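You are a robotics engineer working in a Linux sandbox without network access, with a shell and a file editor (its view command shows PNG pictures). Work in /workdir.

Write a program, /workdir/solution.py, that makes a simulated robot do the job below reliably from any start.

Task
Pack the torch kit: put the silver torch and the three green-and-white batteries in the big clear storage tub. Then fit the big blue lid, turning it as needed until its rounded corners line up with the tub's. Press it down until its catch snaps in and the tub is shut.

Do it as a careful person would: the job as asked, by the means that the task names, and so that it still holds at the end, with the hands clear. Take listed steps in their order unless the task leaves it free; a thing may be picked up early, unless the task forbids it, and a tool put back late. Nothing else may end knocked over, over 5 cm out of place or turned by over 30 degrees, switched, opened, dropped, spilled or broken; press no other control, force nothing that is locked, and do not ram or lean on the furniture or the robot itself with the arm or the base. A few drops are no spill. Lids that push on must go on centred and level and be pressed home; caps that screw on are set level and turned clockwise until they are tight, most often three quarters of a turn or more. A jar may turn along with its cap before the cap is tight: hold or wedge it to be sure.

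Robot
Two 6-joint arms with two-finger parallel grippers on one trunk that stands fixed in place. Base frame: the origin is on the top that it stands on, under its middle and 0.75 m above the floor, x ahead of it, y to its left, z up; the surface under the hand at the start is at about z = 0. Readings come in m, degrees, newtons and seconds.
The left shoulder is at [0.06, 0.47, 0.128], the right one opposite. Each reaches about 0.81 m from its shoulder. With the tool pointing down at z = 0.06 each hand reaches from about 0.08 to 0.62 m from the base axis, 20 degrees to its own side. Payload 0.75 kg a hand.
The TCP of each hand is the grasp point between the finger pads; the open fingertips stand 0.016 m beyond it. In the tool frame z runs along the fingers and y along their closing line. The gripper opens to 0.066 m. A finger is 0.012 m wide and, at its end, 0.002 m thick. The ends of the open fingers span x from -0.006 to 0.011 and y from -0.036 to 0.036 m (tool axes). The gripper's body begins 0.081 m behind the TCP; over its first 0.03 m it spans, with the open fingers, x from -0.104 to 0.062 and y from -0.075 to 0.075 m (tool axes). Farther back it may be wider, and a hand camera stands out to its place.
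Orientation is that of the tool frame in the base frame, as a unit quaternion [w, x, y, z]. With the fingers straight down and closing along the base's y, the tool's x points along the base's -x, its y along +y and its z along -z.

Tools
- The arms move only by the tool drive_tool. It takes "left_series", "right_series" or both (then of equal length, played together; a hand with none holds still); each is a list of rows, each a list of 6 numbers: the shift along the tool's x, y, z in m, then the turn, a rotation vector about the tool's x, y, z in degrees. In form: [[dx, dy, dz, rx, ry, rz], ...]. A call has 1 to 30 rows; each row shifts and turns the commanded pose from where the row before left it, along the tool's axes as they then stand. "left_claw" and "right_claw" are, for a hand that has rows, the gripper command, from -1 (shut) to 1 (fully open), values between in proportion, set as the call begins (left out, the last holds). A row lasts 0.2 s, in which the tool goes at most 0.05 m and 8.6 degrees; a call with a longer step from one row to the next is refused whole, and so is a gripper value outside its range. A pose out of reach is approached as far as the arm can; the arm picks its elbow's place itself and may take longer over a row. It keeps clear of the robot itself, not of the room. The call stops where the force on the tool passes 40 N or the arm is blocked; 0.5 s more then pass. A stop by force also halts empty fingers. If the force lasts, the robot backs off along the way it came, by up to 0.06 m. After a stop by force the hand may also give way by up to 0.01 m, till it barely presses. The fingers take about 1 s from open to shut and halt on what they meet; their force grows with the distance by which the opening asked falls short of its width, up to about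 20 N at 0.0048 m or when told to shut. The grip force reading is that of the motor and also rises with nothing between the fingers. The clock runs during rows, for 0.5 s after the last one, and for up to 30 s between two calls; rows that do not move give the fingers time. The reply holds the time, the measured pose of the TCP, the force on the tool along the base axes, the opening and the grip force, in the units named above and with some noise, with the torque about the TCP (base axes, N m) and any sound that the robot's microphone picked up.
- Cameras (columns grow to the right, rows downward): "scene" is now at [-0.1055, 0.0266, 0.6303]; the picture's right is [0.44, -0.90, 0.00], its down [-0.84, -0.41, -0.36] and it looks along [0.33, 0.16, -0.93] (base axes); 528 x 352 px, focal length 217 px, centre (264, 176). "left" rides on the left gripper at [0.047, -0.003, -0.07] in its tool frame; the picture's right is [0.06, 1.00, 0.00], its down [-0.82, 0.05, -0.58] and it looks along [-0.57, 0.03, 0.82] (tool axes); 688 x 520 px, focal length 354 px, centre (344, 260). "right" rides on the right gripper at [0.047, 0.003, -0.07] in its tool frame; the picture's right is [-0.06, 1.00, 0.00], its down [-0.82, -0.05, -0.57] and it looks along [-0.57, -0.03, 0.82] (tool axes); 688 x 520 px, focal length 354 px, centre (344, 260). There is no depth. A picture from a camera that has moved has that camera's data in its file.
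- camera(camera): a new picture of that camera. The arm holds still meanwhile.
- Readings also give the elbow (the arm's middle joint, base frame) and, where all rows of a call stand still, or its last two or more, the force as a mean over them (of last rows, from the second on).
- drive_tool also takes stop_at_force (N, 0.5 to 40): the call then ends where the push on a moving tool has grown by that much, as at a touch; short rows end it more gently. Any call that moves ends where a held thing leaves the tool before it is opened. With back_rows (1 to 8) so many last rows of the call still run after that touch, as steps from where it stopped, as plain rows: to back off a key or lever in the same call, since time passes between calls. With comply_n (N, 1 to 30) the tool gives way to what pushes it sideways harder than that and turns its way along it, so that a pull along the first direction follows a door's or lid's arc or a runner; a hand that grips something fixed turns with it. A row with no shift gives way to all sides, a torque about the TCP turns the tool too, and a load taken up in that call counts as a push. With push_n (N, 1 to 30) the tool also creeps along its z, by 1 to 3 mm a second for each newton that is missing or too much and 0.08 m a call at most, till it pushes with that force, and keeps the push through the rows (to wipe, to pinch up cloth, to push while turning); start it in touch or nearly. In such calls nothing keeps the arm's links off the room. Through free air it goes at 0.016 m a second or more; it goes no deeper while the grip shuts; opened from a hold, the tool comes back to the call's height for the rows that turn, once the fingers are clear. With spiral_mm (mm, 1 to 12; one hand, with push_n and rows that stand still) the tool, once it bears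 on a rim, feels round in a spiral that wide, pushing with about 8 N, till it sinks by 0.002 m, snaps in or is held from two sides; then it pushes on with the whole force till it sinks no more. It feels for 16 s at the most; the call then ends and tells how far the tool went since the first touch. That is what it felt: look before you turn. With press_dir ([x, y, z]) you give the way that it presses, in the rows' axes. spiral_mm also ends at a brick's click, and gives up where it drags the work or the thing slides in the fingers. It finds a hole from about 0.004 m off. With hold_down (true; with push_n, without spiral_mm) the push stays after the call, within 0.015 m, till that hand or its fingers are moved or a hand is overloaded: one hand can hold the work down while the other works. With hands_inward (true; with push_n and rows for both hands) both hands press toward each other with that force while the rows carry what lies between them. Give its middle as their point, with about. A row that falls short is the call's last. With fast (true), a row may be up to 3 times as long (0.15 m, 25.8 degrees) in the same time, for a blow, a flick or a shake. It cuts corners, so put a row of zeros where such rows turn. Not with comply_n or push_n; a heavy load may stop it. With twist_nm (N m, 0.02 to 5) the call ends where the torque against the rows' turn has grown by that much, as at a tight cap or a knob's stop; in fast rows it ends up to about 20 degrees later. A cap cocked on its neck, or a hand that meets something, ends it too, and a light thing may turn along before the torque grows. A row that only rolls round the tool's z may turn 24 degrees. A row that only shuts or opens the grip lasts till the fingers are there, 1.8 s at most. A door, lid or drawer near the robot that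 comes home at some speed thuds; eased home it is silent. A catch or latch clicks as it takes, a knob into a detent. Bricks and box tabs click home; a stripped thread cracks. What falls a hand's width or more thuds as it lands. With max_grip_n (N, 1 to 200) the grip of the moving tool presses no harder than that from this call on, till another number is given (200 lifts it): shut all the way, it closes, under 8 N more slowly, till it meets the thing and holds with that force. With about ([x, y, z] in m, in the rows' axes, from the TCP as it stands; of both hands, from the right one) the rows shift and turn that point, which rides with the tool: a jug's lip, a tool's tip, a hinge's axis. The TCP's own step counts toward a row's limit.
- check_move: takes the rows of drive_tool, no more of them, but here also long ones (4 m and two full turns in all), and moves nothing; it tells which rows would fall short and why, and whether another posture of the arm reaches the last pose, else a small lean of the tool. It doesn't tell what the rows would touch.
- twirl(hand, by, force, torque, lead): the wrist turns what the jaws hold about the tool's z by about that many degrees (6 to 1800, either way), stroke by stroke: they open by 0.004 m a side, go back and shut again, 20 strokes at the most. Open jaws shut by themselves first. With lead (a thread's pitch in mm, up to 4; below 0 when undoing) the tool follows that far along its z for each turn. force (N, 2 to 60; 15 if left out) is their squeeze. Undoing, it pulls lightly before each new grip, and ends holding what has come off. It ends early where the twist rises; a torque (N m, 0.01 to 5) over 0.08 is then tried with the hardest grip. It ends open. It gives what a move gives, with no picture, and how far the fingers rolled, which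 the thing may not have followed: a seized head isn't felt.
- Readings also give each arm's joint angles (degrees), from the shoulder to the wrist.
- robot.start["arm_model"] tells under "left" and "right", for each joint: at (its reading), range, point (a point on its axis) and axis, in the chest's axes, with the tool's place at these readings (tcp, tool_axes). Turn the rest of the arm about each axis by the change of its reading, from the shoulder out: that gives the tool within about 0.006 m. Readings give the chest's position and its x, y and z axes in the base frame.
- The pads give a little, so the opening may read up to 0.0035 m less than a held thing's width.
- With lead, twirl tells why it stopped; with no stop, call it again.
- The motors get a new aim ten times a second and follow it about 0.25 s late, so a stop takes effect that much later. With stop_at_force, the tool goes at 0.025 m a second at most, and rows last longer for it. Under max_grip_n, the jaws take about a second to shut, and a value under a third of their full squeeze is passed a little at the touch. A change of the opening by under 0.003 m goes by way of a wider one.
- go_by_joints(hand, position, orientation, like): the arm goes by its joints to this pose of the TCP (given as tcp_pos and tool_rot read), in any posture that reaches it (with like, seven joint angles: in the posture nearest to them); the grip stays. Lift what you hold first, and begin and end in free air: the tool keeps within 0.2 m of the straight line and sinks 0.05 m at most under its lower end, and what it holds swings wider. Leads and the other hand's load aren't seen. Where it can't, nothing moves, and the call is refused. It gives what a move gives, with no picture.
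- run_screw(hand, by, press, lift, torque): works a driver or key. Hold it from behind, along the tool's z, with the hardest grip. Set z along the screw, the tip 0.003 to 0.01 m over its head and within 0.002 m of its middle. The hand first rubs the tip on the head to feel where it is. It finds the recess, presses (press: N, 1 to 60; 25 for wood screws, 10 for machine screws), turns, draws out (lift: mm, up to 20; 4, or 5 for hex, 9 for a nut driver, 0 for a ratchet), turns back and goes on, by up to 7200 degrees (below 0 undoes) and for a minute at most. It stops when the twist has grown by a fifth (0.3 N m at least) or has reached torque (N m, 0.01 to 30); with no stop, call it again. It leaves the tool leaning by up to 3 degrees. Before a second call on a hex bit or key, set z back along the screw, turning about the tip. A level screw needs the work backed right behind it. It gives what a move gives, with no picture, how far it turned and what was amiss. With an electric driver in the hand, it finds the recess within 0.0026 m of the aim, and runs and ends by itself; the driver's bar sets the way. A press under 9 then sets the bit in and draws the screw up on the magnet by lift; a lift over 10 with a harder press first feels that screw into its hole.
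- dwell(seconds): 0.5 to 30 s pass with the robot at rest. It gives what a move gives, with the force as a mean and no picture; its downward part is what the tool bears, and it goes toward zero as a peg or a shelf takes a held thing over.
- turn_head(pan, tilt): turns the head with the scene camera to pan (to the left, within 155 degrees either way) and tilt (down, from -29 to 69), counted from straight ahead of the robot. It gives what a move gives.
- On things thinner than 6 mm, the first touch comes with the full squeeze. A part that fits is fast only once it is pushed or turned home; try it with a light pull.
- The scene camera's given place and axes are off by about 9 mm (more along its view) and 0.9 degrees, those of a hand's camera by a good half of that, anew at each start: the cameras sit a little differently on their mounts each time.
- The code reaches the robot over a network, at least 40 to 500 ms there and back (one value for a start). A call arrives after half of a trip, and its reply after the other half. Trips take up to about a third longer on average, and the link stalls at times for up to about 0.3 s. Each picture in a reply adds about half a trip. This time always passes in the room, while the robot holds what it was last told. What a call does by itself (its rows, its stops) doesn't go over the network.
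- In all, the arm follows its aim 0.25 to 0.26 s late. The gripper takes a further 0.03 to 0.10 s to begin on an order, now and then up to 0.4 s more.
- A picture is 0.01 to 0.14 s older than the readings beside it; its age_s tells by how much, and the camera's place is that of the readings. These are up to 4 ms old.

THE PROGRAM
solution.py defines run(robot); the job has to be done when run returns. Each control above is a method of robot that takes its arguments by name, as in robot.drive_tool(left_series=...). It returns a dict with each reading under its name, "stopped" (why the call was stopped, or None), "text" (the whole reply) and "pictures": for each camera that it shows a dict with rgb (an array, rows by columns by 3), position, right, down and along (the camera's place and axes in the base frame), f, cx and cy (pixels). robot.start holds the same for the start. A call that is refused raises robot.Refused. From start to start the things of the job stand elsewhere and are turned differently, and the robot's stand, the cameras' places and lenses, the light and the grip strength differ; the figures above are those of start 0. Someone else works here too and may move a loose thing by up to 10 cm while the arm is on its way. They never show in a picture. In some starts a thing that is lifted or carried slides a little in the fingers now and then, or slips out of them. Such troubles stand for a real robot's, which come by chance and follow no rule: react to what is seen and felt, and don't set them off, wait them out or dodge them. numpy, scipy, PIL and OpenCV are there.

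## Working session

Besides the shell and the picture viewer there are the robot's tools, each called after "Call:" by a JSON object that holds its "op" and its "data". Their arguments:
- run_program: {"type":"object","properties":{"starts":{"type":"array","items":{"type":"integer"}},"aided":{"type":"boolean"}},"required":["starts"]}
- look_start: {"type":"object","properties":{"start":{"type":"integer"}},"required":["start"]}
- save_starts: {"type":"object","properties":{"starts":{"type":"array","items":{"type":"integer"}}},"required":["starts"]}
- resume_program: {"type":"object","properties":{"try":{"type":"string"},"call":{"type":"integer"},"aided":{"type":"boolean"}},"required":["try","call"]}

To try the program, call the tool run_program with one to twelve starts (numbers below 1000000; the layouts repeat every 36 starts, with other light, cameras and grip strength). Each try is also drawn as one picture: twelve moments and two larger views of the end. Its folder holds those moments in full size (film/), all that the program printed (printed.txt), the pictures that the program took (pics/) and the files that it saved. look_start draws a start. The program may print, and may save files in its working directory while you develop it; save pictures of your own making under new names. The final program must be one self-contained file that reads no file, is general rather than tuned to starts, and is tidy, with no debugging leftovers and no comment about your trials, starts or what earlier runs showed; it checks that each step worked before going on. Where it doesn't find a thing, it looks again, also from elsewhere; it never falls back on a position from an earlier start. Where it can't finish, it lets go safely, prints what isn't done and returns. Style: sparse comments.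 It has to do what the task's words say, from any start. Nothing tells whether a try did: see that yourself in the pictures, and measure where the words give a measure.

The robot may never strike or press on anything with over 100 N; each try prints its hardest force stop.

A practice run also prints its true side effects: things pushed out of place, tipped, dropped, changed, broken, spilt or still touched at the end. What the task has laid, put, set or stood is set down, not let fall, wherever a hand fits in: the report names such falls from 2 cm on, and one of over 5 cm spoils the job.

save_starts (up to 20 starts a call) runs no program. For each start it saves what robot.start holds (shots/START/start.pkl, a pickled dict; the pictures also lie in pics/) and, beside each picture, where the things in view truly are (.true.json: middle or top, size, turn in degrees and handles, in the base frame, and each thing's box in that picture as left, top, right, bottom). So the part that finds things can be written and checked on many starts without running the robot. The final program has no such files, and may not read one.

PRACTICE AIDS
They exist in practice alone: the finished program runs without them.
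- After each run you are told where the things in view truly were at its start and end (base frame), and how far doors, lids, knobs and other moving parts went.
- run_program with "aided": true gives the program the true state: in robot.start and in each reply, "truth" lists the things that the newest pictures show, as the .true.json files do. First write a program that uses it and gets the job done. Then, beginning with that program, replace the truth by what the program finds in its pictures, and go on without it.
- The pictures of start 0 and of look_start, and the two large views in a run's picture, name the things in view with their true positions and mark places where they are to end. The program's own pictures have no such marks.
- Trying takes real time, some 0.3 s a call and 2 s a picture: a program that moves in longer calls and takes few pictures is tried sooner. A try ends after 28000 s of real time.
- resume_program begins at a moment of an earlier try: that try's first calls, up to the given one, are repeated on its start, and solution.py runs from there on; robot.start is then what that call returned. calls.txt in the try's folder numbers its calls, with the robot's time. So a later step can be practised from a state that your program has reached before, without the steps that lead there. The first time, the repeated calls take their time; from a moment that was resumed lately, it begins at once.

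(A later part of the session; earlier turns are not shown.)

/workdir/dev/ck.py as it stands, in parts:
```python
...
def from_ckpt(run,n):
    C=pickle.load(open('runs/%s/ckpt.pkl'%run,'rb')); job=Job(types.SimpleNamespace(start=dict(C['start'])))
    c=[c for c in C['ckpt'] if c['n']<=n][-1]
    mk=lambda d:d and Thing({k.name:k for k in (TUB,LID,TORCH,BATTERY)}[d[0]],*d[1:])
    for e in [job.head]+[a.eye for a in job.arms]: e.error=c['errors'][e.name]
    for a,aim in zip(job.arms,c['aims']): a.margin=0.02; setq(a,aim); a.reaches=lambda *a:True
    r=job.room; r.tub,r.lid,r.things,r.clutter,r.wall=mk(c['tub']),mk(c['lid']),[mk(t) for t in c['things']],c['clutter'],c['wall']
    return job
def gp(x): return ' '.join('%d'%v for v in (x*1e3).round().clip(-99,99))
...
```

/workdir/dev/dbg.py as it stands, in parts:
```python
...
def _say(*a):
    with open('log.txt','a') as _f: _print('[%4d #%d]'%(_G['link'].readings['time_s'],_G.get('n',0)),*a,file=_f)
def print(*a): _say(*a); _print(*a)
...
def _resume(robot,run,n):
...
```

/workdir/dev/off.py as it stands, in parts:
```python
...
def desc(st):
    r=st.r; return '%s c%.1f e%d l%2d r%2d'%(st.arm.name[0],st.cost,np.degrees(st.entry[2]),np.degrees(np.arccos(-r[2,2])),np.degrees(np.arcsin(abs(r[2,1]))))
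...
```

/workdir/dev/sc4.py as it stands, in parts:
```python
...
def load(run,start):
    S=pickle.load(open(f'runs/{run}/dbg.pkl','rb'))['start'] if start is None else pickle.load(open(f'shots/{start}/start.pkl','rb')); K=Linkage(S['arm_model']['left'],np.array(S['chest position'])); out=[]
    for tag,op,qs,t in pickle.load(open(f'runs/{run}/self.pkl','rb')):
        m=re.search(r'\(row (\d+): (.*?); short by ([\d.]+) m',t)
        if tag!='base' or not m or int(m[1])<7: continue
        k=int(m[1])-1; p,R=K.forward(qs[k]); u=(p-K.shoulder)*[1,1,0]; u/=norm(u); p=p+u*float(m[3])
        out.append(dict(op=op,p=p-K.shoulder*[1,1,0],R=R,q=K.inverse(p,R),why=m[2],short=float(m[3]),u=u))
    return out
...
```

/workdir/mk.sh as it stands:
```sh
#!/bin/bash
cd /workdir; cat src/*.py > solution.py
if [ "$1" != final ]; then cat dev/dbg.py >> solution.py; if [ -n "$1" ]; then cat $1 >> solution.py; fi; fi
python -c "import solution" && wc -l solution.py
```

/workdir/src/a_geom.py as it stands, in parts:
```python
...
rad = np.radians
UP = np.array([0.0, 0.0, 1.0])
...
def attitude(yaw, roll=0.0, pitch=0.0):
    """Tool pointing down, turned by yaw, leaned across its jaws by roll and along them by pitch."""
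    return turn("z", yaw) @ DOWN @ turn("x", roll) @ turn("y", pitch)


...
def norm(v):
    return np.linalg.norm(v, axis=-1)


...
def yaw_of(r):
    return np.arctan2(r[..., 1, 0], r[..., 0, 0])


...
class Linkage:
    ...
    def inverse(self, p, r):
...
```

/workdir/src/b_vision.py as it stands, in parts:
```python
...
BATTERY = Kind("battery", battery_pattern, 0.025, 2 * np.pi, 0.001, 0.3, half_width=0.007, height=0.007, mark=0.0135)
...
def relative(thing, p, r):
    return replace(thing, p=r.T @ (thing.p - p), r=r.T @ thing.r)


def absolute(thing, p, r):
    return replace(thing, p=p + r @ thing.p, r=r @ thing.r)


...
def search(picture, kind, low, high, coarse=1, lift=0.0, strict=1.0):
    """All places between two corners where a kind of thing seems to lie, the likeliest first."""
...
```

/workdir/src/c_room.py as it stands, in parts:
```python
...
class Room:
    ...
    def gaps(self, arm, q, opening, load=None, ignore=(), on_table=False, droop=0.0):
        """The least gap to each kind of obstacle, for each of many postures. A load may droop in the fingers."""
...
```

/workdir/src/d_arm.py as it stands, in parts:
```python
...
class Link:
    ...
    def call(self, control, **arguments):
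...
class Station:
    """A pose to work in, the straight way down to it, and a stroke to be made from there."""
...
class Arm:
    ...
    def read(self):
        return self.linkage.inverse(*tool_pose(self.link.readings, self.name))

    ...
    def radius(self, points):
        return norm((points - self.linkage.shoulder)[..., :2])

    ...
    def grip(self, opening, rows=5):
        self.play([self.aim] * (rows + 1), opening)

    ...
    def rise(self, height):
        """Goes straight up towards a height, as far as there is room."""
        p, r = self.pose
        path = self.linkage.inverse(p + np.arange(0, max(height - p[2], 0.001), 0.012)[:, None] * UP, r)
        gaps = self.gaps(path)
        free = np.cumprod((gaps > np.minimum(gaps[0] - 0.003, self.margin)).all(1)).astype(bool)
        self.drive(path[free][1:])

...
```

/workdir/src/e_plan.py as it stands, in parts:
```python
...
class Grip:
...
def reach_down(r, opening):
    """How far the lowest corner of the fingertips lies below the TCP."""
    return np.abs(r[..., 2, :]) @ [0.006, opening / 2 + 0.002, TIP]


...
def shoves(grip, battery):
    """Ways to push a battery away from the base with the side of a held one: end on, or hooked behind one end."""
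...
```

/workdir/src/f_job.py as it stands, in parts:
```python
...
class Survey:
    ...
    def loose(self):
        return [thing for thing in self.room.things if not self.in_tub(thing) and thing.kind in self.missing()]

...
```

```bash
cd /workdir; cat > dev/why2.py <<'E'
exec(open('dev/ck.py').read().split("if __name__=='__main__':")[0])
for a in sys.argv[1:]:
  run,n,x,y=a.split(':'); job=from_ckpt(run,int(n)); L=job.arms[0]; room=job.room; P=np.array([float(x),float(y),7])/1e3
  th=min(room.things,key=lambda t:norm(t.p-P)); th.p=P; print(a,'yaw %d'%np.degrees(yaw_of(th.r)))
  h=max([t for t in job.loose() if t.kind is BATTERY and t is not th],key=lambda t:L.radius(t.p))
  for pitch in (7,14,21,28,35,42,49):
    for sgn in (1,-1):
      r=attitude(0.,0.,rad(sgn*pitch)); h.r=np.eye(3); h.p=np.array([.22,.3,.007]); off=-0.015*np.sign(r[0,2])
      depth=(0.007-reach_down(r,0.021))/-r[2,2]; p=h.p+off*h.r[:,0]+depth*r[:,2]
      g=Grip(Station(L,p,r,UP,UP*0,0),h,relative(h,p,r),0.014,0.032)
      for S in shoves(g,th)[:1]:
        t=absolute(g.load,S.p,S.r); sh=np.vstack([np.linspace(0,w,9) for w in (S.lead,S.stroke)])
        print('  pitch',sgn*pitch,(g.load.p*1e3).round(),desc(S),'skew %d'%np.degrees(np.arccos(min(1,abs(t.r[:,0]@th.r[:,0])))),(S.p*1e3).round(),(S.stroke*1e3).round(),gp(room.gaps(L,L.linkage.inverse(S.p+sh,S.r),g.width,g.load,[th,g.thing],True).min(0)))
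E
python dev/why2.py 028_start1:106:47:389 028_start0:91:156:462 028_start35:90:81:384 028_start5:150:160:449
```

```text
028_start1:106:47:389 yaw 9
  pitch 14 [15.  0. 14.] l c11.9 e127 l18 r12 skew 90 [ 12. 341.  19.] [32. -3.  0.] 99 38 2 75 99 31 7 99
  pitch -14 [-15.   0.  14.] l c12.0 e127 l18 r12 skew 90 [ 12. 341.  19.] [32. -3.  0.] 99 27 2 76 99 82 7 99
  pitch 21 [14.  0. 16.] l c9.9 e124 l24 r12 skew 90 [ 12. 340.  19.] [32. -3.  0.] 99 38 9 70 99 20 7 99
  pitch -21 [-14.   0.  16.] l c9.3 e128 l24 r12 skew 90 [ 95. 357.  19.] [-60. -25.   0.] 38 17 5 71 99 44 3 59
  pitch 28 [13.  0. 18.] l c9.3 e120 l30 r12 skew 90 [ 12. 339.  19.] [32. -3.  0.] 99 38 13 55 99 13 7 99
  pitch -28 [-13.   0.  18.] l c7.9 e124 l30 r12 skew 90 [ 95. 356.  19.] [-60. -25.   0.] 37 20 11 61 99 31 3 60
  pitch 35 [12.  0. 20.] l c9.5 e118 l36 r12 skew 90 [ 12. 341.  19.] [32. -3.  0.] 99 38 13 37 99 12 4 99
  pitch -35 [-12.   0.  20.] l c7.8 e121 l36 r12 skew 90 [ 95. 354.  19.] [-60. -25.   0.] 36 15 13 50 99 21 3 61
  pitch 42 [11.  0. 22.] l c10.8 e115 l43 r12 skew 90 [ 12. 340.  18.] [32. -3.  0.] 99 38 15 18 99 6 4 99
  pitch -42 [-11.   0.  22.] l c8.4 e118 l43 r12 skew 90 [ 95. 353.  18.] [-60. -25.   0.] 35 11 16 38 99 15 3 62
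  pitch -49 [-10.   0.  24.] l c11.1 e112 l50 r12 skew 90 [ 13. 335.  17.] [32. -3.  0.] 71 6 20 25 99 15 7 99
028_start0:91:156:462 yaw 138
028_start35:90:81:384 yaw -95
  pitch 7 [15.  0. 12.] l c5.5 e131 l13 r12 skew 5 [ 59. 327.  19.] [65. -0.  0.] 99 38 7 78 99 53 19 42
  pitch -7 [-15.   0.  12.] l c6.1 e129 l24 r24 skew 10 [ 51. 331.  20.] [65. -6.  0.] 99 32 7 62 99 93 14 44
  pitch 14 [15.  0. 14.] l c3.5 e127 l18 r12 skew 19 [ 62. 330.  19.] [65.  1.  0.] 99 38 13 75 99 42 16 39
  pitch -14 [-15.   0.  14.] l c4.3 e126 l18 r12 skew 19 [ 63. 326.  19.] [65.  1.  0.] 64 27 17 76 99 83 13 42
  pitch 21 [14.  0. 16.] l c2.9 e124 l21 r 0 skew 19 [ 65. 329.  17.] [65.  1.  0.] 99 38 20 73 99 24 17 39
  pitch -21 [-14.   0.  16.] l c3.4 e125 l24 r12 skew 19 [ 67. 329.  19.] [65.  1.  0.] 20 25 20 71 99 73 16 39
  pitch 28 [13.  0. 18.] l c3.0 e121 l27 r 0 skew 4 [ 57. 330.  17.] [65. -0.  0.] 99 38 18 56 99 28 14 35
  pitch -28 [-13.   0.  18.] l c3.4 e119 l30 r12 skew 19 [ 63. 327.  19.] [65.  1.  0.] 52 20 23 61 99 63 16 39
  pitch 35 [12.  0. 20.] l c3.0 e117 l35 r 0 skew 5 [ 57. 329.  17.] [65. -0.  0.] 99 38 21 37 99 19 14 35
  pitch -35 [-12.   0.  20.] l c3.8 e116 l36 r12 skew 19 [ 63. 326.  19.] [65.  1.  0.] 47 15 25 50 99 54 16 39
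  pitch 42 [11.  0. 22.] l c3.1 e114 l42 r 0 skew 4 [ 57. 328.  16.] [65. -0.  0.] 99 38 23 18 99 16 14 35
  pitch -42 [-11.   0.  22.] l c4.6 e113 l43 r12 skew 19 [ 64. 324.  18.] [65.  1.  0.] 44 9 26 38 99 34 16 39
  pitch -49 [-10.   0.  24.] l c6.1 e112 l50 r12 skew 9 [ 48. 332.  17.] [65. -6.  0.] 59 4 15 25 99 18 9 36
028_start5:150:160:449 yaw 50
  pitch 7 [15.  0. 12.] l c11.3 e130 l 7 r 0 skew 90 [216. 454.  17.] [-14. -29.   0.] 99 38 4 91 14 99 18 6
  pitch 14 [15.  0. 14.] l c8.8 e129 l18 r12 skew 90 [216. 452.  19.] [-14. -29.   0.] 99 38 7 75 18 99 21 24
  pitch -14 [-15.   0.  14.] l c7.9 e126 l14 r 0 skew 90 [217. 453.  17.] [-14. -29.   0.] 32 30 12 80 45 99 15 10
  pitch 21 [14.  0. 16.] l c8.0 e126 l24 r12 skew 90 [211. 456.  19.] [-14. -29.   0.] 99 38 8 70 12 99 17 27
  pitch -21 [-14.   0.  16.] l c6.5 e124 l21 r 0 skew 90 [212. 457.  17.] [-14. -29.   0.] 17 26 10 71 37 99 19 14
  pitch 28 [13.  0. 18.] l c8.1 e124 l36 r24 skew 90 [211. 453.  21.] [-14. -29.   0.] 99 38 13 48 12 99 16 42
  pitch -28 [-13.   0.  18.] l c7.4 e124 l36 r24 skew 89 [211. 453.  21.] [-14. -29.   0.] 90 22 13 49 60 99 16 42
  pitch -35 [-12.   0.  20.] l c7.5 e121 l41 r24 skew 90 [212. 453.  20.] [-14. -29.   0.] 88 17 18 42 47 91 16 39
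  pitch -42 [-11.   0.  22.] l c8.1 e117 l47 r24 skew 90 [213. 452.  20.] [-14. -29.   0.] 88 11 22 34 27 77 16 35
  pitch -49 [-10.   0.  24.] l c10.7 e114 l53 r24 skew 90 [214. 451.  19.] [-14. -29.   0.] 88 6 25 25 8 66 16 27
```

```bash
cd /workdir; cat > dev/x4.py <<'E'
def RESUME(robot):
    job=_resume(robot,'028_start0',91); room=job.room; arm=job.arms[0]
    th=min(room.things,key=lambda t:norm(t.p-[.156,.462,0])); arm.rise(0.17); arm.grip(0.032)
    rng=np.random.default_rng(0); N=6000; shown=0
    for centre,az in (((.178,.452),0),((.02,.372),-110),((.10,.375),-70)):
        r=attitude(rng.uniform(-np.pi,np.pi,N),rad(rng.uniform(-16,16,N)),rad(rng.uniform(-50,50,N)))
        p=np.column_stack([centre[0]+rng.uniform(-.008,.008,N),centre[1]+rng.uniform(-.008,.008,N),reach_down(r,0.021)-0.003])
        q=arm.linkage.inverse(p,r); e=arm.linkage.inverse(p-0.075*r[...,2],r); G=room.gaps(arm,q,0.032,None,[th],True); E=room.gaps(arm,e,0.032,None,[th],True)
        ok=np.flatnonzero((G[:,[0,1]].min(1)>0.01)&(E[:,[0,1,2]].min(1)>0.01)&(G[:,2]>-0.012)&(G[:,2]<0.004))
        out=[]
        for i in ok[:36]:
            rows=arm.rows(np.vstack([np.linspace(arm.q,e[i],6),q[i]])-arm.eye.error[:6])
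            t=job.link.call('check_move',left_series=rows)['text']
            m=re.search(r"(\d+) \(row",t); sh=re.findall(r"(\d\.\d+) m",t)
            out.append((G[i,2]*1e3,(m[1]+':'+(sh[-1] if sh else '?')) if m else 'ok'))
            if m and shown<2: _say(t[:400]); shown+=1
        _say(centre,' '.join('%.0f=%s'%o for o in sorted(out)))
E
./mk.sh dev/x4.py
```

```text
1977 solution.py
```

Call:
{"op": "resume_program", "data": {"try": "028_start0", "call": 91, "aided": true}}

```text
start 0: the program ran to its end; ended at 251 s after 110 calls; force stops 0; side effects: none; picture: runs/032_start0/film.png
truly, at the start (base frame, m): torch middle [0.141, 0.281, 0.022], turned 89.0 degrees; clear storage tub middle [0.247, 0.041, 0.054], turned -93.0 degrees; battery middle [0.058, 0.32, 0.007], turned -109.0 degrees; battery middle [0.225, 0.232, 0.007], turned 167.0 degrees; battery middle [0.156, 0.462, 0.007], turned 139.0 degrees; surface spray bottle trigger middle [0.294, 0.57, 0.18], turned to -0.0 degrees (shut 0.0, open 20.0); surface spray bottle middle [0.325, 0.57, 0.112], turned 0.0 degrees; blue tub lid middle [0.173, -0.27, 0.007], turned -90.0 degrees; eraser middle [0.223, 0.4, 0.006], turned -90.0 degrees; gift box lid middle [0.26, 0.77, 0.087], turned -84.0 degrees; gift box middle [0.26, 0.77, 0.039], turned -84.0 degrees
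truly, at the end (base frame, m): torch middle [0.24, 0.035, 0.026], turned 40.0 degrees; clear storage tub middle [0.249, 0.038, 0.054], turned -93.0 degrees; battery middle [0.058, 0.32, 0.007], turned -109.0 degrees; battery middle [0.225, 0.232, 0.007], turned 167.0 degrees; battery middle [0.156, 0.462, 0.007], turned 139.0 degrees; eraser middle [0.223, 0.4, 0.006], turned -90.0 degrees; surface spray bottle trigger middle [0.294, 0.57, 0.18], turned to -0.0 degrees (shut 0.0, open 20.0); surface spray bottle middle [0.325, 0.57, 0.112], turned 0.0 degrees; battery middle [0.344, -0.588, 0.011], turned -90.0 degrees; blue tub lid middle [0.173, -0.27, 0.007], turned -90.0 degrees; pink battery box lid middle [0.37, -0.61, 0.028], turned to -0.0 degrees (shut 0.0, open 110.0); pink battery box middle [0.37, -0.61, 0.011], turned -90.0 degrees; battery middle [0.396, -0.598, 0.011], turned -89.0 degrees; battery middle [0.369, -0.635, 0.011], turned -93.0 degrees; gift box lid middle [0.26, 0.77, 0.087], turned -84.0 degrees; gift box middle [0.26, 0.77, 0.039], turned -84.0 degrees
truly, parts that move: surface spray bottle trigger turns from 0 (shut) to 20 (open) degrees: -0 at the start, -0 to -0 on the way, -0 at the end; pink battery box lid turns from 0 (shut) to 110 (open) degrees: -0 at the start, -0 to -0 on the way, -0 at the end
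```

```bash
cd /workdir; cat runs/032_start0/log.txt
```

```text
[ 234 #95] left hand would fall short: row 6 (row 6: the arm would meet the robot's body; short by 0.01 m and 0.0 degrees; no clear posture reaches the last pose from here)
[ 234 #96] left hand would fall short: row 6 (row 6: the arm would meet the robot's body; short by 0.014 m and 0.0 degrees; no clear posture reaches the last pose from here; it does with the tool turned by [16.0, 13.0, -22.0] degrees about the base axes)
[ 234 #129] (0.178, 0.452) -12=6:0.006 -11=6:0.012 -11=6:0.023 -11=6:0.014 -10=6:0.01 -10=6:0.024 -9=6:0.016 -9=6:0.015 -8=6:0.008 -8=6:0.011 -8=6:0.019 -7=6:0.007 -6=6:0.01 -6=6:0.005 -6=ok -6=6:0.008 -6=ok -4=ok -4=ok -3=ok -3=ok -2=ok -2=ok -2=ok -1=ok -1=ok 0=ok 1=ok 1=ok 2=ok 2=ok 2=ok 3=ok 3=ok 3=ok 3=ok
[ 234 #165] (0.02, 0.372) -12=6:0.043 -12=6:0.025 -11=6:0.046 -11=6:0.039 -11=6:0.039 -11=6:0.039 -11=6:0.042 -11=6:0.039 -11=6:0.038 -11=6:0.038 -11=6:0.041 -10=6:0.043 -10=6:0.036 -10=6:0.043 -10=6:0.033 -10=6:0.039 -10=6:0.035 -9=6:0.038 -9=6:0.017 -9=6:0.036 -9=6:0.038 -9=6:0.038 -8=6:0.035 -8=6:0.035 -8=6:0.031 -8=6:0.035 -8=6:0.032 -7=6:0.032 -7=6:0.033 -7=6:0.035 -6=6:0.029 -6=6:0.031 -6=6:0.032 -5=6:0.006 -5=6:0.025 -5=6:0.008
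[ 234 #201] (0.1, 0.375) -12=6:0.018 -12=6:0.023 -12=6:0.023 -11=6:0.03 -11=6:0.024 -11=6:0.034 -11=6:0.027 -11=6:0.032 -11=6:0.032 -11=6:0.034 -11=6:0.029 -10=6:0.015 -10=6:0.015 -10=6:0.022 -9=6:0.011 -9=6:0.031 -9=6:0.028 -9=6:0.012 -9=6:0.03 -9=6:0.007 -9=6:0.03 -8=6:0.011 -8=6:0.02 -8=6:0.03 -8=6:0.02 -8=6:0.017 -8=6:0.026 -8=6:0.028 -7=6:0.023 -6=6:0.016 -5=ok -4=6:0.003 -4=6:0.013 -3=ok -3=6:0.007 -3=ok
[ 234 #201] end rss 203 MB cpu 9 s
```

```bash
cd /workdir; wc -l src/*.py; cat mk.sh; cat src/a_geom.py
```

```text
  160 src/a_geom.py
  430 src/b_vision.py
  156 src/c_room.py
  302 src/d_arm.py
  169 src/e_plan.py
  627 src/f_job.py
 1844 total
#!/bin/bash
cd /workdir; cat src/*.py > solution.py
if [ "$1" != final ]; then cat dev/dbg.py >> solution.py; if [ -n "$1" ]; then cat $1 >> solution.py; fi; fi
python -c "import solution" && wc -l solution.py
"""Packs a torch and three batteries into a clear tub, then fits its lid and presses it shut."""
import re
from collections import Counter
from contextlib import contextmanager
from dataclasses import dataclass, replace
from functools import cache, lru_cache, partial
from itertools import product
from typing import Callable

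import cv2
import numpy as np
from scipy import ndimage, optimize
from scipy.spatial import cKDTree
from scipy.spatial.distance import cdist
from scipy.spatial.transform import Rotation

rad = np.radians
UP = np.array([0.0, 0.0, 1.0])
DOWN = np.diag([-1.0, 1.0, -1.0])

# Tub and lid are rounded squares; their rings are given as (half width, height).
SQUARENESS = 3.1
TUB_RINGS = ((0.1206, 0.1085), (0.1206, 0.095), (0.0947, 0.0037), (0.0639, 0.0031))
LID_RINGS = ((0.1285, 0.0), (0.1285, 0.005), (0.125, 0.014))
TUB_TOP, TUB_FLOOR = 0.1085, 0.004
LID_SEAT, LID_TOP, LID_PANEL, LID_RIM = 0.100, 0.014, 0.004, 0.120


# ---------------------------------------------------------------- geometry

def turn(axis, angle):
    """Rotation matrices about x, y or z for any array of angles."""
    angle = np.asarray(angle, float)
    k = "xyz".index(axis)
    i, j = (k + 1) % 3, (k + 2) % 3
    m = np.zeros(angle.shape + (3, 3))
    m[..., k, k] = 1
    m[..., i, i] = m[..., j, j] = np.cos(angle)
    m[..., j, i] = np.sin(angle)
    m[..., i, j] = -np.sin(angle)
    return m


def attitude(yaw, roll=0.0, pitch=0.0):
    """Tool pointing down, turned by yaw, leaned across its jaws by roll and along them by pitch."""
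    return turn("z", yaw) @ DOWN @ turn("x", roll) @ turn("y", pitch)


def rotvec(m):
    return Rotation.from_matrix(m).as_rotvec()


def matrix(v):
    return Rotation.from_rotvec(v).as_matrix()


def wrap(angle, period=2 * np.pi):
    return (angle + period / 2) % period - period / 2


def norm(v):
    return np.linalg.norm(v, axis=-1)


def heading(angle):
    return np.stack([np.cos(angle), np.sin(angle), np.zeros_like(angle, float)], -1)


def grid(*values):
    return [g.ravel() for g in np.meshgrid(*values, indexing="ij")]


def to_segment(points, a, b):
    ab = b - a
    t = np.clip(((points - a) * ab).sum(-1) / ((ab * ab).sum(-1) + 1e-12), 0, 1)
    return norm(points - a - t[..., None] * ab)


def ramp(value, low, high):
    return np.clip((value - low) / (high - low), 0, 1)


def girth(x, y):
    """Half width of the rounded square that passes through a point."""
    return (np.abs(x) ** SQUARENESS + np.abs(y) ** SQUARENESS) ** (1 / SQUARENESS)


def ring(half, z, count=120):
    out = heading((np.arange(count) + 0.5) * 2 * np.pi / count)
    return out * (half / girth(out[:, 0], out[:, 1]))[:, None] + z * UP


def yaw_of(r):
    return np.arctan2(r[..., 1, 0], r[..., 0, 0])


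def line(p0, r0, p1, r1, shares):
    """Poses along the straight way between two poses."""
    shares = np.asarray(shares, float)[:, None]
    return p0 + shares * (p1 - p0), r0 @ matrix(shares * rotvec(r0.T @ r1))


class Linkage:
    """Kinematics of one arm. Angles: azimuth, upper arm, elbow, forearm roll, wrist bend, tool roll."""

    def __init__(self, model, chest):
        used = [0, 1, 3, 4, 5, 6]
        points = np.array(model["point"])[used] + chest
        tcp = np.array(model["tcp"]) + chest
        self.shoulder = points[1]
        self.upper = norm(points[2] - points[1])
        self.fore = norm(points[4] - points[2])
        self.hand = norm(tcp - points[4])
        q = self.inverse(tcp, np.array(model["tool_axes"]).T)
        sign = np.sign((self.axes(q) * np.array(model["axis"])[used]).sum(-1))
        travel = rad(np.array(model["range"])[used] - np.array(model["at"])[used, None])
        ends = q[:, None] + sign[:, None] * travel
        self.low, self.high = ends.min(1) + rad(3), ends.max(1) - rad(3)
        self.low[2], self.low[4] = rad(30), rad(15)

    def joints(self, q):
        plane = turn("z", q[..., 0])
        elbow = self.shoulder + self.upper * (plane @ turn("y", q[..., 1]))[..., 2]
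        forearm = plane @ turn("y", q[..., 1] + q[..., 2])
        return elbow, elbow + self.fore * forearm[..., 2], forearm

    def forward(self, q):
        _, wrist, forearm = self.joints(q)
        r = forearm @ turn("z", q[..., 3]) @ turn("y", q[..., 4]) @ turn("z", q[..., 5])
        return wrist + self.hand * r[..., 2], r

    def axes(self, q):
        forearm = self.joints(q)[2]
        bend = forearm @ turn("z", q[3])
        return np.array([UP, forearm[:, 1], forearm[:, 1], forearm[:, 2], bend[:, 1], self.forward(q)[1][:, 2]])

    def inverse(self, p, r):
        w = p - self.hand * r[..., 2] - self.shoulder
        azimuth = np.arctan2(w[..., 1], w[..., 0])
        cos = ((w * w).sum(-1) - self.upper ** 2 - self.fore ** 2) / (2 * self.upper * self.fore)
        elbow = np.arccos(np.clip(cos, -1, 1))
        upper = np.arctan2(norm(w[..., :2]), w[..., 2]) - np.arctan2(
            self.fore * np.sin(elbow), self.upper + self.fore * np.cos(elbow))
        m = np.swapaxes(turn("z", azimuth) @ turn("y", upper + elbow), -1, -2) @ r
        return np.stack([azimuth, upper, elbow, np.arctan2(m[..., 1, 2], m[..., 0, 2]),
                         np.arccos(np.clip(m[..., 2, 2], -1, 1)), np.arctan2(m[..., 2, 1], -m[..., 2, 0])], -1)

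    def links(self, q):
        """Points along the outer half of the upper arm and along the forearm."""
        elbow, wrist, _ = (part[:, None] for part in self.joints(q))
        shares = np.arange(0, 1, 0.2)[:, None]
        return np.concatenate([elbow + (self.shoulder - elbow) * shares[1:3], elbow + (wrist - elbow) * shares], 1)

    def stretch(self, q):
        """How far the wrist stands ahead of the first axis."""
        return self.upper * np.sin(q[..., 1]) + self.fore * np.sin(q[..., 1] + q[..., 2])

    def spare(self, q):
        """The angle left to the nearest limit."""
        return np.minimum(np.minimum(q - self.low, self.high - q).min(-1), (self.stretch(q) - 0.07) / self.fore)
```

```bash
cd /workdir; cat src/c_room.py src/d_arm.py
```

```text
# ---------------------------------------------------------------- free space

# Spheres (x, y, z, radius) in the tool frame: half of one finger when shut, the hand's body, the wrist.
FINGER = np.array([(0.004, 0.002, 0.013, 0.003), (0.006, 0.004, 0.004, 0.004), (0.008, 0.006, -0.008, 0.006),
                   (0.010, 0.008, -0.022, 0.008), (0.012, 0.010, -0.038, 0.011), (0.014, 0.013, -0.056, 0.014),
                   (0.009, 0.013, -0.074, 0.013)])
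PALM = np.array([(x, y, -0.095, 0.018) for x in (-0.014, 0.01) for y in np.linspace(-0.063, 0.063, 5)]
                + [(x, y, z, r) for x, z, r in ((-0.068, -0.135, 0.021), (-0.097, -0.124, 0.025))
                   for y in (-0.008, 0.008)] + [(0.051, 0, -0.092, 0.014), (0.03, 0, -0.095, 0.012)])
WRIST = np.array([(-0.01, 0, -0.128, 0.036), (0, 0, -0.17, 0.036), (0, 0, -0.2, 0.042)])
POLE = np.array([(-0.17 * z, 0, z, 0.04) for z in np.arange(0.04, 0.7, 0.04)] + [(0, 0, 0, 0.06)])
# An arm's base, and the wider spheres that the robot keeps its hand out of.
BASE = np.array([(0.042, y, 0.055, 0.057) for y in (-0.028, 0.028)] + [(-0.09, 0, 0.03, 0.057)]
                + [(-0.021, y, 0.058, 0.058) for y in (-0.041, 0.041)] + [(0, 0, 0.125, 0.057)])
KEEP_OUT = BASE[:-1] + [0, 0, 0, 0.015]
TIP, OPEN, EMPTY, LINK, UNSURVEYED = 0.016, 0.066, 0.007, 0.035, 0.64
# Comfortable gaps to the joint limits, the arm, its base, the table, the wall, the tub, the robot and loose things.
COMFORT = np.array([0.022, 0.022, 0.016, 0.022, 0.022, 0.016, 0.022, 0.014])
JOINT_SCALE, LEVEL_SCALE = np.array([0.35, 0.35, 0.3, 0.15, 0.18, 0.1]), np.array([1, 1, 1, 0.2])


def finger_spheres(opening):
    half = FINGER + [0, opening / 2, 0, 0]
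    return np.vstack([half * [a, b, 1, 1] for a in (-1, 1) for b in (-1, 1)])


def thing_spheres(thing):
    kind = thing.kind
    if kind is LID:
        points, radii = np.vstack([ring(LID_RIM, 0.007, 48), ring(0.06, 0.007, 12)]), np.full(60, 0.008)
    else:
        u = np.linspace(-1, 1, 11 if kind is TORCH else 5) * (kind.half_length - 0.7 * kind.half_width)
        points, radii = np.outer(u, [1, 0, 0]), torch_radius(u) if kind is TORCH else np.full(5, kind.half_width)
    return np.column_stack([points @ thing.r.T + thing.p, radii])


def carried(spheres, p, r):
    """Centres of spheres that ride on each of many tool poses."""
    return p[:, None] + np.swapaxes(r @ spheres[:, :3].T, 1, 2)


def slab(across, above):
    return np.hypot(np.maximum(across, 0), np.maximum(above, 0)) + np.minimum(np.maximum(across, above), 0)


def to_spheres(points, spheres):
    spheres = np.vstack([(0, 0, 9, 0), *spheres])
    return (cdist(points.reshape(-1, 3), spheres[:, :3]) - spheres[:, 3]).min(1).reshape(points.shape[:-1])


def to_tub(points, tub):
    local = (points - tub.p) @ tub.r
    half, z = girth(local[..., 0], local[..., 1]), local[..., 2]
    side = to_segment(np.stack([half, z], -1), np.array(TUB_RINGS[2]), np.array([0.115, 0.094]))
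    return np.minimum(side - 0.001, slab(np.abs(half - 0.117) - 0.004, np.abs(z - 0.102) - 0.0065))


def to_lid(points, lid):
    local = (points - lid.p) @ lid.r
    return slab(girth(local[..., 0], local[..., 1]) - LID_RINGS[0][0], np.abs(local[..., 2] - 0.007) - 0.007)


class Room:
    """What stands where, and how far an arm would be from it."""

    def __init__(self):
        self.wall, self.level, self.tub, self.lid = np.inf, 0.0, None, None
        self.things, self.clutter, self.arms = [], [], []

    def put(self, thing):
        if thing.kind is LID:
            self.lid = thing
        else:
            self.things.append(lying(thing))

    def forget(self, thing):
        self.things = [other for other in self.things if other is not thing]
        if thing is self.lid:
            self.lid = None

    @contextmanager
    def expecting(self, spheres):
        clutter, self.clutter = self.clutter, self.clutter + list(spheres)
        try:
            yield
        finally:
            self.clutter = clutter

    def distances(self, points, arm, ignore=()):
        """Distances from points to the wall, the tub, the robot and the loose things."""
        x, y, z = np.moveaxis(points, -1, 0)
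        robot = to_spheres(points, [POLE] + [each.base for each in self.arms]
                           + [other.spheres() for other in self.arms if other is not arm])
        loose = to_spheres(points, self.clutter + [thing_spheres(t) for t in self.things if t not in ignore])
        loose = np.minimum(loose, slab(UNSURVEYED - np.abs(y) + np.maximum(z - 0.04, 0), z - 0.15))
        if self.lid and self.lid not in ignore:
            loose = np.minimum(loose, to_lid(points, self.lid))
        tub = to_tub(points, self.tub) if self.tub and self.tub not in ignore else np.ones_like(x)
        return np.stack([self.wall - x, tub, robot, loose], -1)

    def gaps(self, arm, q, opening, load=None, ignore=(), on_table=False, droop=0.0):
        """The least gap to each kind of obstacle, for each of many postures. A load may droop in the fingers."""
        if len(q) > 150:
            return np.vstack([self.gaps(arm, part, opening, load, ignore, on_table, droop)
                              for part in np.array_split(q, len(q) // 100 + 1)])
        linkage = arm.linkage
        p, r = linkage.forward(q)
        low = np.vstack([finger_spheres(opening)] + ([thing_spheres(load)] if load else []))
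        hand = np.vstack([low, PALM, WRIST])
        centres = np.concatenate([carried(hand, p, r), linkage.links(q)], 1)
        radii = np.pad(hand[:, 3], (0, centres.shape[1] - len(hand)), constant_values=LINK)
        elbow, wrist, _ = (part[:, None] for part in linkage.joints(q))
        body = slice(0, len(low) + len(PALM))
        own = np.minimum(to_segment(centres[:, body], linkage.shoulder, elbow),
                         to_segment(centres[:, body], elbow, wrist)) - radii[body] - LINK
        read, bare = q - arm.eye.error[:6], np.vstack([finger_spheres(opening), PALM])
        base = to_spheres(carried(bare, *linkage.forward(read)) - linkage.shoulder * [1, 1, 0], [KEEP_OUT]) - bare[:, 3]
        if load and droop:
            hanging = thing_spheres(load)
            sunk = carried(hanging, p, r) - droop * (0.012 + 0.7 * norm(hanging[:, :3]))[:, None] * UP
            centres, radii = np.concatenate([centres, sunk], 1), np.append(radii, hanging[:, 3])
        table = (centres[..., 2] - radii - self.level)[:, len(low) if on_table else 0:]
        others = self.distances(centres, arm, ignore) - radii[:, None]
        return np.column_stack([0.02 + 0.4 * linkage.spare(read), own.min(1), base.min(1), table.min(1), others.min(1)])


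def route(start, goal, gaps, scale, margin, rng):
    """Waypoints that keep a margin; near an end that lacks it, the margin need only grow with the distance."""
    ends = np.array([start, goal])
    least = gaps(ends) - 0.002

    def free(states):
        grown = least + 0.08 * cdist(states * scale, ends * scale)[..., None]
        return (gaps(states) > np.minimum(grown.min(1), margin)).all(-1)

    def joined(a, b):
        states = np.linspace(a, b, int(norm((b - a) * scale) / 0.01) + 3)
        return free(states[1::5]).all() and free(states).all()

    if joined(start, goal):
        return [goal]
    for count in (250, 1000):
        spread = rng.uniform(0.01, 0.13, (count, 1)) * rng.normal(size=(count, len(scale))) / scale
        nodes = start + rng.uniform(-0.1, 1.1, (count, 1)).clip(0, 1) * (goal - start) + spread
        nodes = nodes[free(nodes)]
        out, back = (nodes[np.array([joined(end, node) for node in nodes], bool)] for end in ends)
        length = (norm((out - start) * scale)[:, None] + 1.3 * cdist(out * scale, back * scale)
                  + norm((back - goal) * scale))
        pairs = np.column_stack(np.unravel_index(np.argsort(length, None), length.shape))
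        direct = [(i, j) for i, j in pairs if (out[i] == back[j]).all()][:1]
        for i, j in [*pairs[:count // 5], *direct, *rng.permutation(pairs)[:count // 5]]:
            if joined(out[i], back[j]):
                return [out[i], back[j], goal]
    return None


# ---------------------------------------------------------------- motion

# A joint stays behind its aim by its friction; the upper arm's friction and sag grow per metre of stretch.
PLAY, STRETCH_PLAY, STRETCH_SAG = rad([0.25, 0.2, 0.45, 0.2, 0.3, 0.3]), rad(2.2), rad(-4.0)
UPPER_ARM = np.eye(6)[1]
REST = rad([0, -33, 100, 0, 108, 0])


class Trouble(Exception):
    """A step went wrong and may be tried again."""


@contextmanager
def attempt(otherwise):
    try:
        yield
    except Trouble as trouble:
        print(f"{otherwise}: {trouble}")


class Link:
    """Calls the robot, keeps its latest readings and counts the snaps that it hears."""

    def __init__(self, robot):
        self.robot, self.readings, self.snaps = robot, robot.start, 0

    def call(self, control, **arguments):
        try:
            reply = getattr(self.robot, control)(**arguments)
        except self.robot.Refused as refusal:
            raise Trouble(f"{control} was refused: {refusal}")
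        self.snaps += bool(re.search(r"heard:.*(snap|click)", reply["text"]))
        if "time_s" in reply:
            self.readings = reply
        return reply

    def picture(self, eye):
        return Picture(eye, self.call("camera", camera=eye.name)["pictures"][eye.name])


@dataclass
class Station:
    """A pose to work in, the straight way down to it, and a stroke to be made from there."""
    arm: "Arm"
    p: np.ndarray
    r: np.ndarray
    lead: np.ndarray
    stroke: np.ndarray
    cost: float

    @property
    def entry(self):
        return self.arm.linkage.inverse(self.p + self.lead, self.r)

    def above(self, height):
        return self.p + self.lead * height / self.lead[2], self.r


class Arm:
    """Works in true angles, which differ from the readings by the offsets that its camera has revealed."""

    def __init__(self, name, link, room, rng):
        start = link.readings
        self.name, self.link, self.room, self.rng = name, link, room, rng
        self.linkage = Linkage(start["arm_model"][name], np.array(start["chest position"]))
        self.eye = Eye(name, start, self.linkage)
        self.base = BASE + [*self.linkage.shoulder[:2], 0, 0]
        self.aim = self.read
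        self.load = None
        self.margin = 0.035

    @property
    def read(self):
        return self.linkage.inverse(*tool_pose(self.link.readings, self.name))

    @property
    def q(self):
        return self.read + self.eye.error[:6]

    @property
    def pose(self):
        return self.linkage.forward(self.q)

    @property
    def held(self):
        return absolute(self.load, *self.pose)

    @property
    def width(self):
        return self.link.readings[self.name + "_width"]

    def radius(self, points):
        return norm((points - self.linkage.shoulder)[..., :2])

    def spheres(self, q=None):
        """The arm as an obstacle for the other one."""
        q = (self.q if q is None else q)[None]
        hand = np.vstack([finger_spheres(self.width)[::3], PALM, WRIST] + [thing_spheres(t) for t in [self.load] if t])
        links = self.linkage.links(q)[0]
        return np.vstack([np.column_stack([carried(hand, *self.linkage.forward(q))[0], hand[:, 3] + 0.015]),
                          np.column_stack([links, np.full(len(links), LINK + 0.015)])])

    def gaps(self, q, droop=0.0):
        return self.room.gaps(self, q, self.width, self.load, droop=droop)

    def look(self):
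        return self.link.picture(self.eye)

    def rows(self, aims):
        p, r = self.linkage.forward(np.asarray(aims))
        back = np.swapaxes(r[:-1], 1, 2)
        return np.hstack([(back @ np.diff(p, axis=0)[..., None])[..., 0], np.degrees(rotvec(back @ r[1:]))]).tolist()

    def play(self, aims, opening=None, **options):
        if opening is not None:
            options[self.name + "_claw"] = float(2 * opening / OPEN - 1)
        stopped = self.link.call("drive_tool", **{self.name + "_series": self.rows(aims)}, **options)["stopped"]
        self.aim = self.read if stopped else aims[-1]
        if stopped and "as much as was asked" not in stopped:
            raise Trouble(stopped)
        return bool(stopped)

    def drive(self, path, **options):
        """Follows postures, leading each joint by its play. Tells whether a touch ended the move."""
        for first in range(0, len(path), 30):
            part = np.vstack([self.read, path[first:first + 30] - self.eye.error[:6]])
            stretch = self.linkage.stretch(part)[:, None] * UPPER_ARM
            sag, plays = STRETCH_SAG * stretch, PLAY + STRETCH_PLAY * stretch
            slack = [np.clip(self.aim - self.read - sag[0], -plays[0], plays[0])]
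            for step, play in zip(np.diff(part, axis=0), plays[1:]):
                slack.append(np.clip(slack[-1] + 8 * step, -play, play))
            if self.play(part + sag + slack, **options):
                return True
            if self.miss(*self.linkage.forward(part[-1] + self.eye.error[:6])) > 0.04:
                raise Trouble(f"the {self.name} arm fell short")
        return False

    def miss(self, p, r):
        here, axes = self.pose
        return norm(p - here) + 0.1 * norm(rotvec(r @ axes.T))

    def grip(self, opening, rows=5):
        self.play([self.aim] * (rows + 1), opening)

    def settle(self, p, r, within=0.001):
        goal = self.linkage.inverse(p, r)
        for _ in range(4):
            if self.miss(p, r) < within:
                break
            self.drive(np.linspace(self.q, goal, 3)[1:])

    def slide(self, p, r, step=0.005, **options):
        """Moves the tool along a straight line."""
        here, axes = self.pose
        count = int(max(norm(p - here), 0.25 * norm(rotvec(r @ axes.T))) / step) + 1
        return self.drive(self.linkage.inverse(*line(here, axes, p, r, np.arange(1, count + 1) / count)), **options)

    def lower(self, p, r, step=0.005, force=20):
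        """Slides down until something resists. Friction also trips the force stop, so a free step tests each stop."""
        guard = {"stop_at_force": force} if self.q[2] > rad(42) else {}
        while self.slide(p, r, step, **guard):
            here = self.pose[0]
            probe = (p - here) * min(1, 0.009 / norm(p - here))
            self.slide(here + probe, r, step)
            if probe[2] > -0.003 or self.pose[0][2] - here[2] > 0.4 * probe[2]:
                self.relax()
                break
        return self.pose[0][2] - p[2]

    def relax(self):
        if self.miss(*self.linkage.forward(self.aim + self.eye.error[:6])) > 0.001:
            self.play(np.linspace(self.aim, self.read, 3))

    def touch(self, p, r):
        """Comes to rest on a surface that is expected at a pose. Tells how much higher it lies."""
        short = self.lower(p - 0.003 * UP, r, 0.002, 13) - 0.003
        self.relax()
        return short

    def press(self, force):
        """Leans straight down until the force has grown by so much, then eases off."""
        start, (p, r) = self.aim, self.linkage.forward(self.aim)
        if not self.play(self.linkage.inverse(p - np.arange(0, 0.04, 0.002)[:, None] * UP, r), stop_at_force=force):
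            self.play(np.linspace(self.aim, start, 6))

    def sweep(self, states, to_angles, step):
        """Goes through waypoints, easing into and out of each."""
        path = []
        for a, b in zip(states, states[1:]):
            p, r = self.linkage.forward(to_angles(np.linspace(a, b, 20)))
            turns = norm(rotvec(np.swapaxes(r[:-1], 1, 2) @ r[1:]))
            count = int(1.5 * 19 * np.maximum(norm(np.diff(p, axis=0)), 0.28 * turns).max() / step) + 2
            shares = np.arange(1, count + 1)[:, None] / count
            if norm(b - a) > 1e-9:
                path.append(to_angles(a + (b - a) * shares ** 2 * (3 - 2 * shares)))
        if path:
            self.drive(np.vstack(path))

    def go(self, goal):
        for droop in (1.0, 0.5, 0.0) if self.load else (0.0,):
            way = route(self.q, goal, partial(self.gaps, droop=droop), JOINT_SCALE, self.margin, self.rng)
            if way:
                return self.sweep([self.q, *way], lambda q: q, 0.025 if self.load else 0.036)
        raise Trouble(f"no free way for the {self.name} arm")

    def level_angles(self, load, states):
        """Postures that hold a load level at states of x, y, z and yaw."""
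        r = turn("z", states[..., 3]) @ load.r.T
        return self.linkage.inverse(states[..., :3] - r @ load.p, r)

    def level_route(self, load, start, goal, ignore=()):
        """Waypoints on which a load stays level between two of its poses."""
        yaw = yaw_of(start.r)
        ends = np.array([[*start.p, yaw], [*goal.p, yaw + wrap(yaw_of(goal.r) - yaw)]])
        way = route(*ends, lambda states: self.room.gaps(self, self.level_angles(load, states), 0.02, load, ignore),
                    LEVEL_SCALE, self.margin, self.rng)
        return way and [ends[0], *way]

    def carry(self, goal):
        way = self.level_route(self.load, self.held, goal)
        if way is None:
            raise Trouble(f"no free way for the {self.load.kind.name}")
        self.slide(*self.linkage.forward(self.level_angles(self.load, way[0])))
        self.sweep(way, lambda states: self.level_angles(self.load, states), 0.015)

    def holding(self, goal):
        """The tool pose that puts the load at a pose."""
        r = goal.r @ self.load.r.T
        return goal.p - r @ self.load.p, r

    def rise(self, height):
        """Goes straight up towards a height, as far as there is room."""
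        p, r = self.pose
        path = self.linkage.inverse(p + np.arange(0, max(height - p[2], 0.001), 0.012)[:, None] * UP, r)
        gaps = self.gaps(path)
        free = np.cumprod((gaps > np.minimum(gaps[0] - 0.003, self.margin)).all(1)).astype(bool)
        self.drive(path[free][1:])

    def rest(self):
        if norm((self.q - REST) * JOINT_SCALE) > 0.02:
            self.go(REST)

    def reaches(self, station, opening):
        """Asks the robot whether its own body leaves room for a station near its base."""
        if self.radius(station.p) > 0.19:
            return True
        if abs(self.width - opening) > 0.004:
            self.grip(opening)
        work = self.linkage.inverse(station.p - 0.003 * UP + np.linspace(0, station.stroke, 6), station.r)
        rows = self.rows(np.vstack([np.linspace(self.q, station.entry, 6), work]) - self.eye.error[:6])
        last_short = re.search(r"(\d+) \(row", self.link.call("check_move", **{self.name + "_series": rows})["text"])
        return not last_short or int(last_short[1]) < 6

    def stations(self, p, r, lead, cost, opening, load=None, ignore=(), keep=120, stroke=0.0):
        """Those of many poses that are free along their leads and a stroke, the cheapest and roomiest first."""
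        def crowding(gaps):
            return np.where(gaps.min(-1) > 0.002, (3 * ramp(gaps, COMFORT, 0.002) ** 2).sum(-1), np.inf)

        def gaps(q):
            return self.room.gaps(self, q, opening, load, ignore, on_table=True)

        lead, stroke = np.broadcast_to(lead, p.shape), np.broadcast_to(stroke, p.shape)
        q, entry = self.linkage.inverse(p, r), self.linkage.inverse(p + lead, r)
        cost = cost + 2 * ramp(entry[:, 2], rad(60), rad(30))
        able = np.flatnonzero(np.minimum(self.linkage.spare(q), self.linkage.spare(entry)) > -0.04)
        able = able[np.argsort(cost[able])[:25 * keep]]
        if not len(able):
            return []
        rough = cost[able] + crowding(gaps(q[able]))
        found = []
        for i in able[np.argsort(rough)[:min(keep, np.isfinite(rough).sum())]]:
            shifts = np.vstack([np.linspace(0, way, 9) for way in (lead[i], stroke[i]) if way.any()])
            tight = crowding(gaps(self.linkage.inverse(p[i] + shifts, r[i])).min(0))
            travel = 0.5 * norm((entry[i] - self.q) * JOINT_SCALE)
            found.append(Station(self, p[i], r[i], lead[i], stroke[i], cost[i] + tight + travel))
        return sorted((station for station in found if np.isfinite(station.cost)), key=lambda s: s.cost)

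    def viewpoints(self, target, distances, slants, ignore=()):
        """Free postures from which the camera sees a point above the fingertips, and how clear each view is."""
        azimuth, spin, slant, distance = self.rng.uniform(
            [-np.pi, -np.pi, rad(slants[0]), distances[0]], [np.pi, np.pi, rad(slants[1]), distances[1]], (2500, 4)).T
        frame = turn("z", azimuth) @ turn("y", slant)
        r = frame @ turn("z", spin) @ DOWN @ turn("y", rad(16))
        away = distance[:, None] * frame[..., 2]
        q = self.linkage.inverse(target + away - r @ self.eye.mount[0], r)
        keep = np.flatnonzero(self.linkage.spare(q) > 0.03)
        if len(keep):
            keep = keep[self.gaps(q[keep]).min(1) > self.margin]
        sight = target + np.linspace(0.15, 0.9, 8)[:, None] * away[keep, None]
        return q[keep], self.room.distances(sight, self, ignore)[..., 1:].min((1, 2), initial=1)

    def view(self, target, distances, slants, ignore=(), near=None):
        """Takes a picture of a point from a posture near the present or the given one."""
        q, clear = self.viewpoints(target, distances, slants, ignore)
        if not len(q):
            raise Trouble(f"no viewpoint for the {self.name} camera")
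        travel = norm((q - (self.q if near is None else near)) * JOINT_SCALE)
        askew = self.linkage.forward(q)[1][:, 2, 1] ** 2
        self.go(q[np.argmin(travel + askew + 0.3 * ramp(clear, 0.04, 0))])
        return self.look()
```

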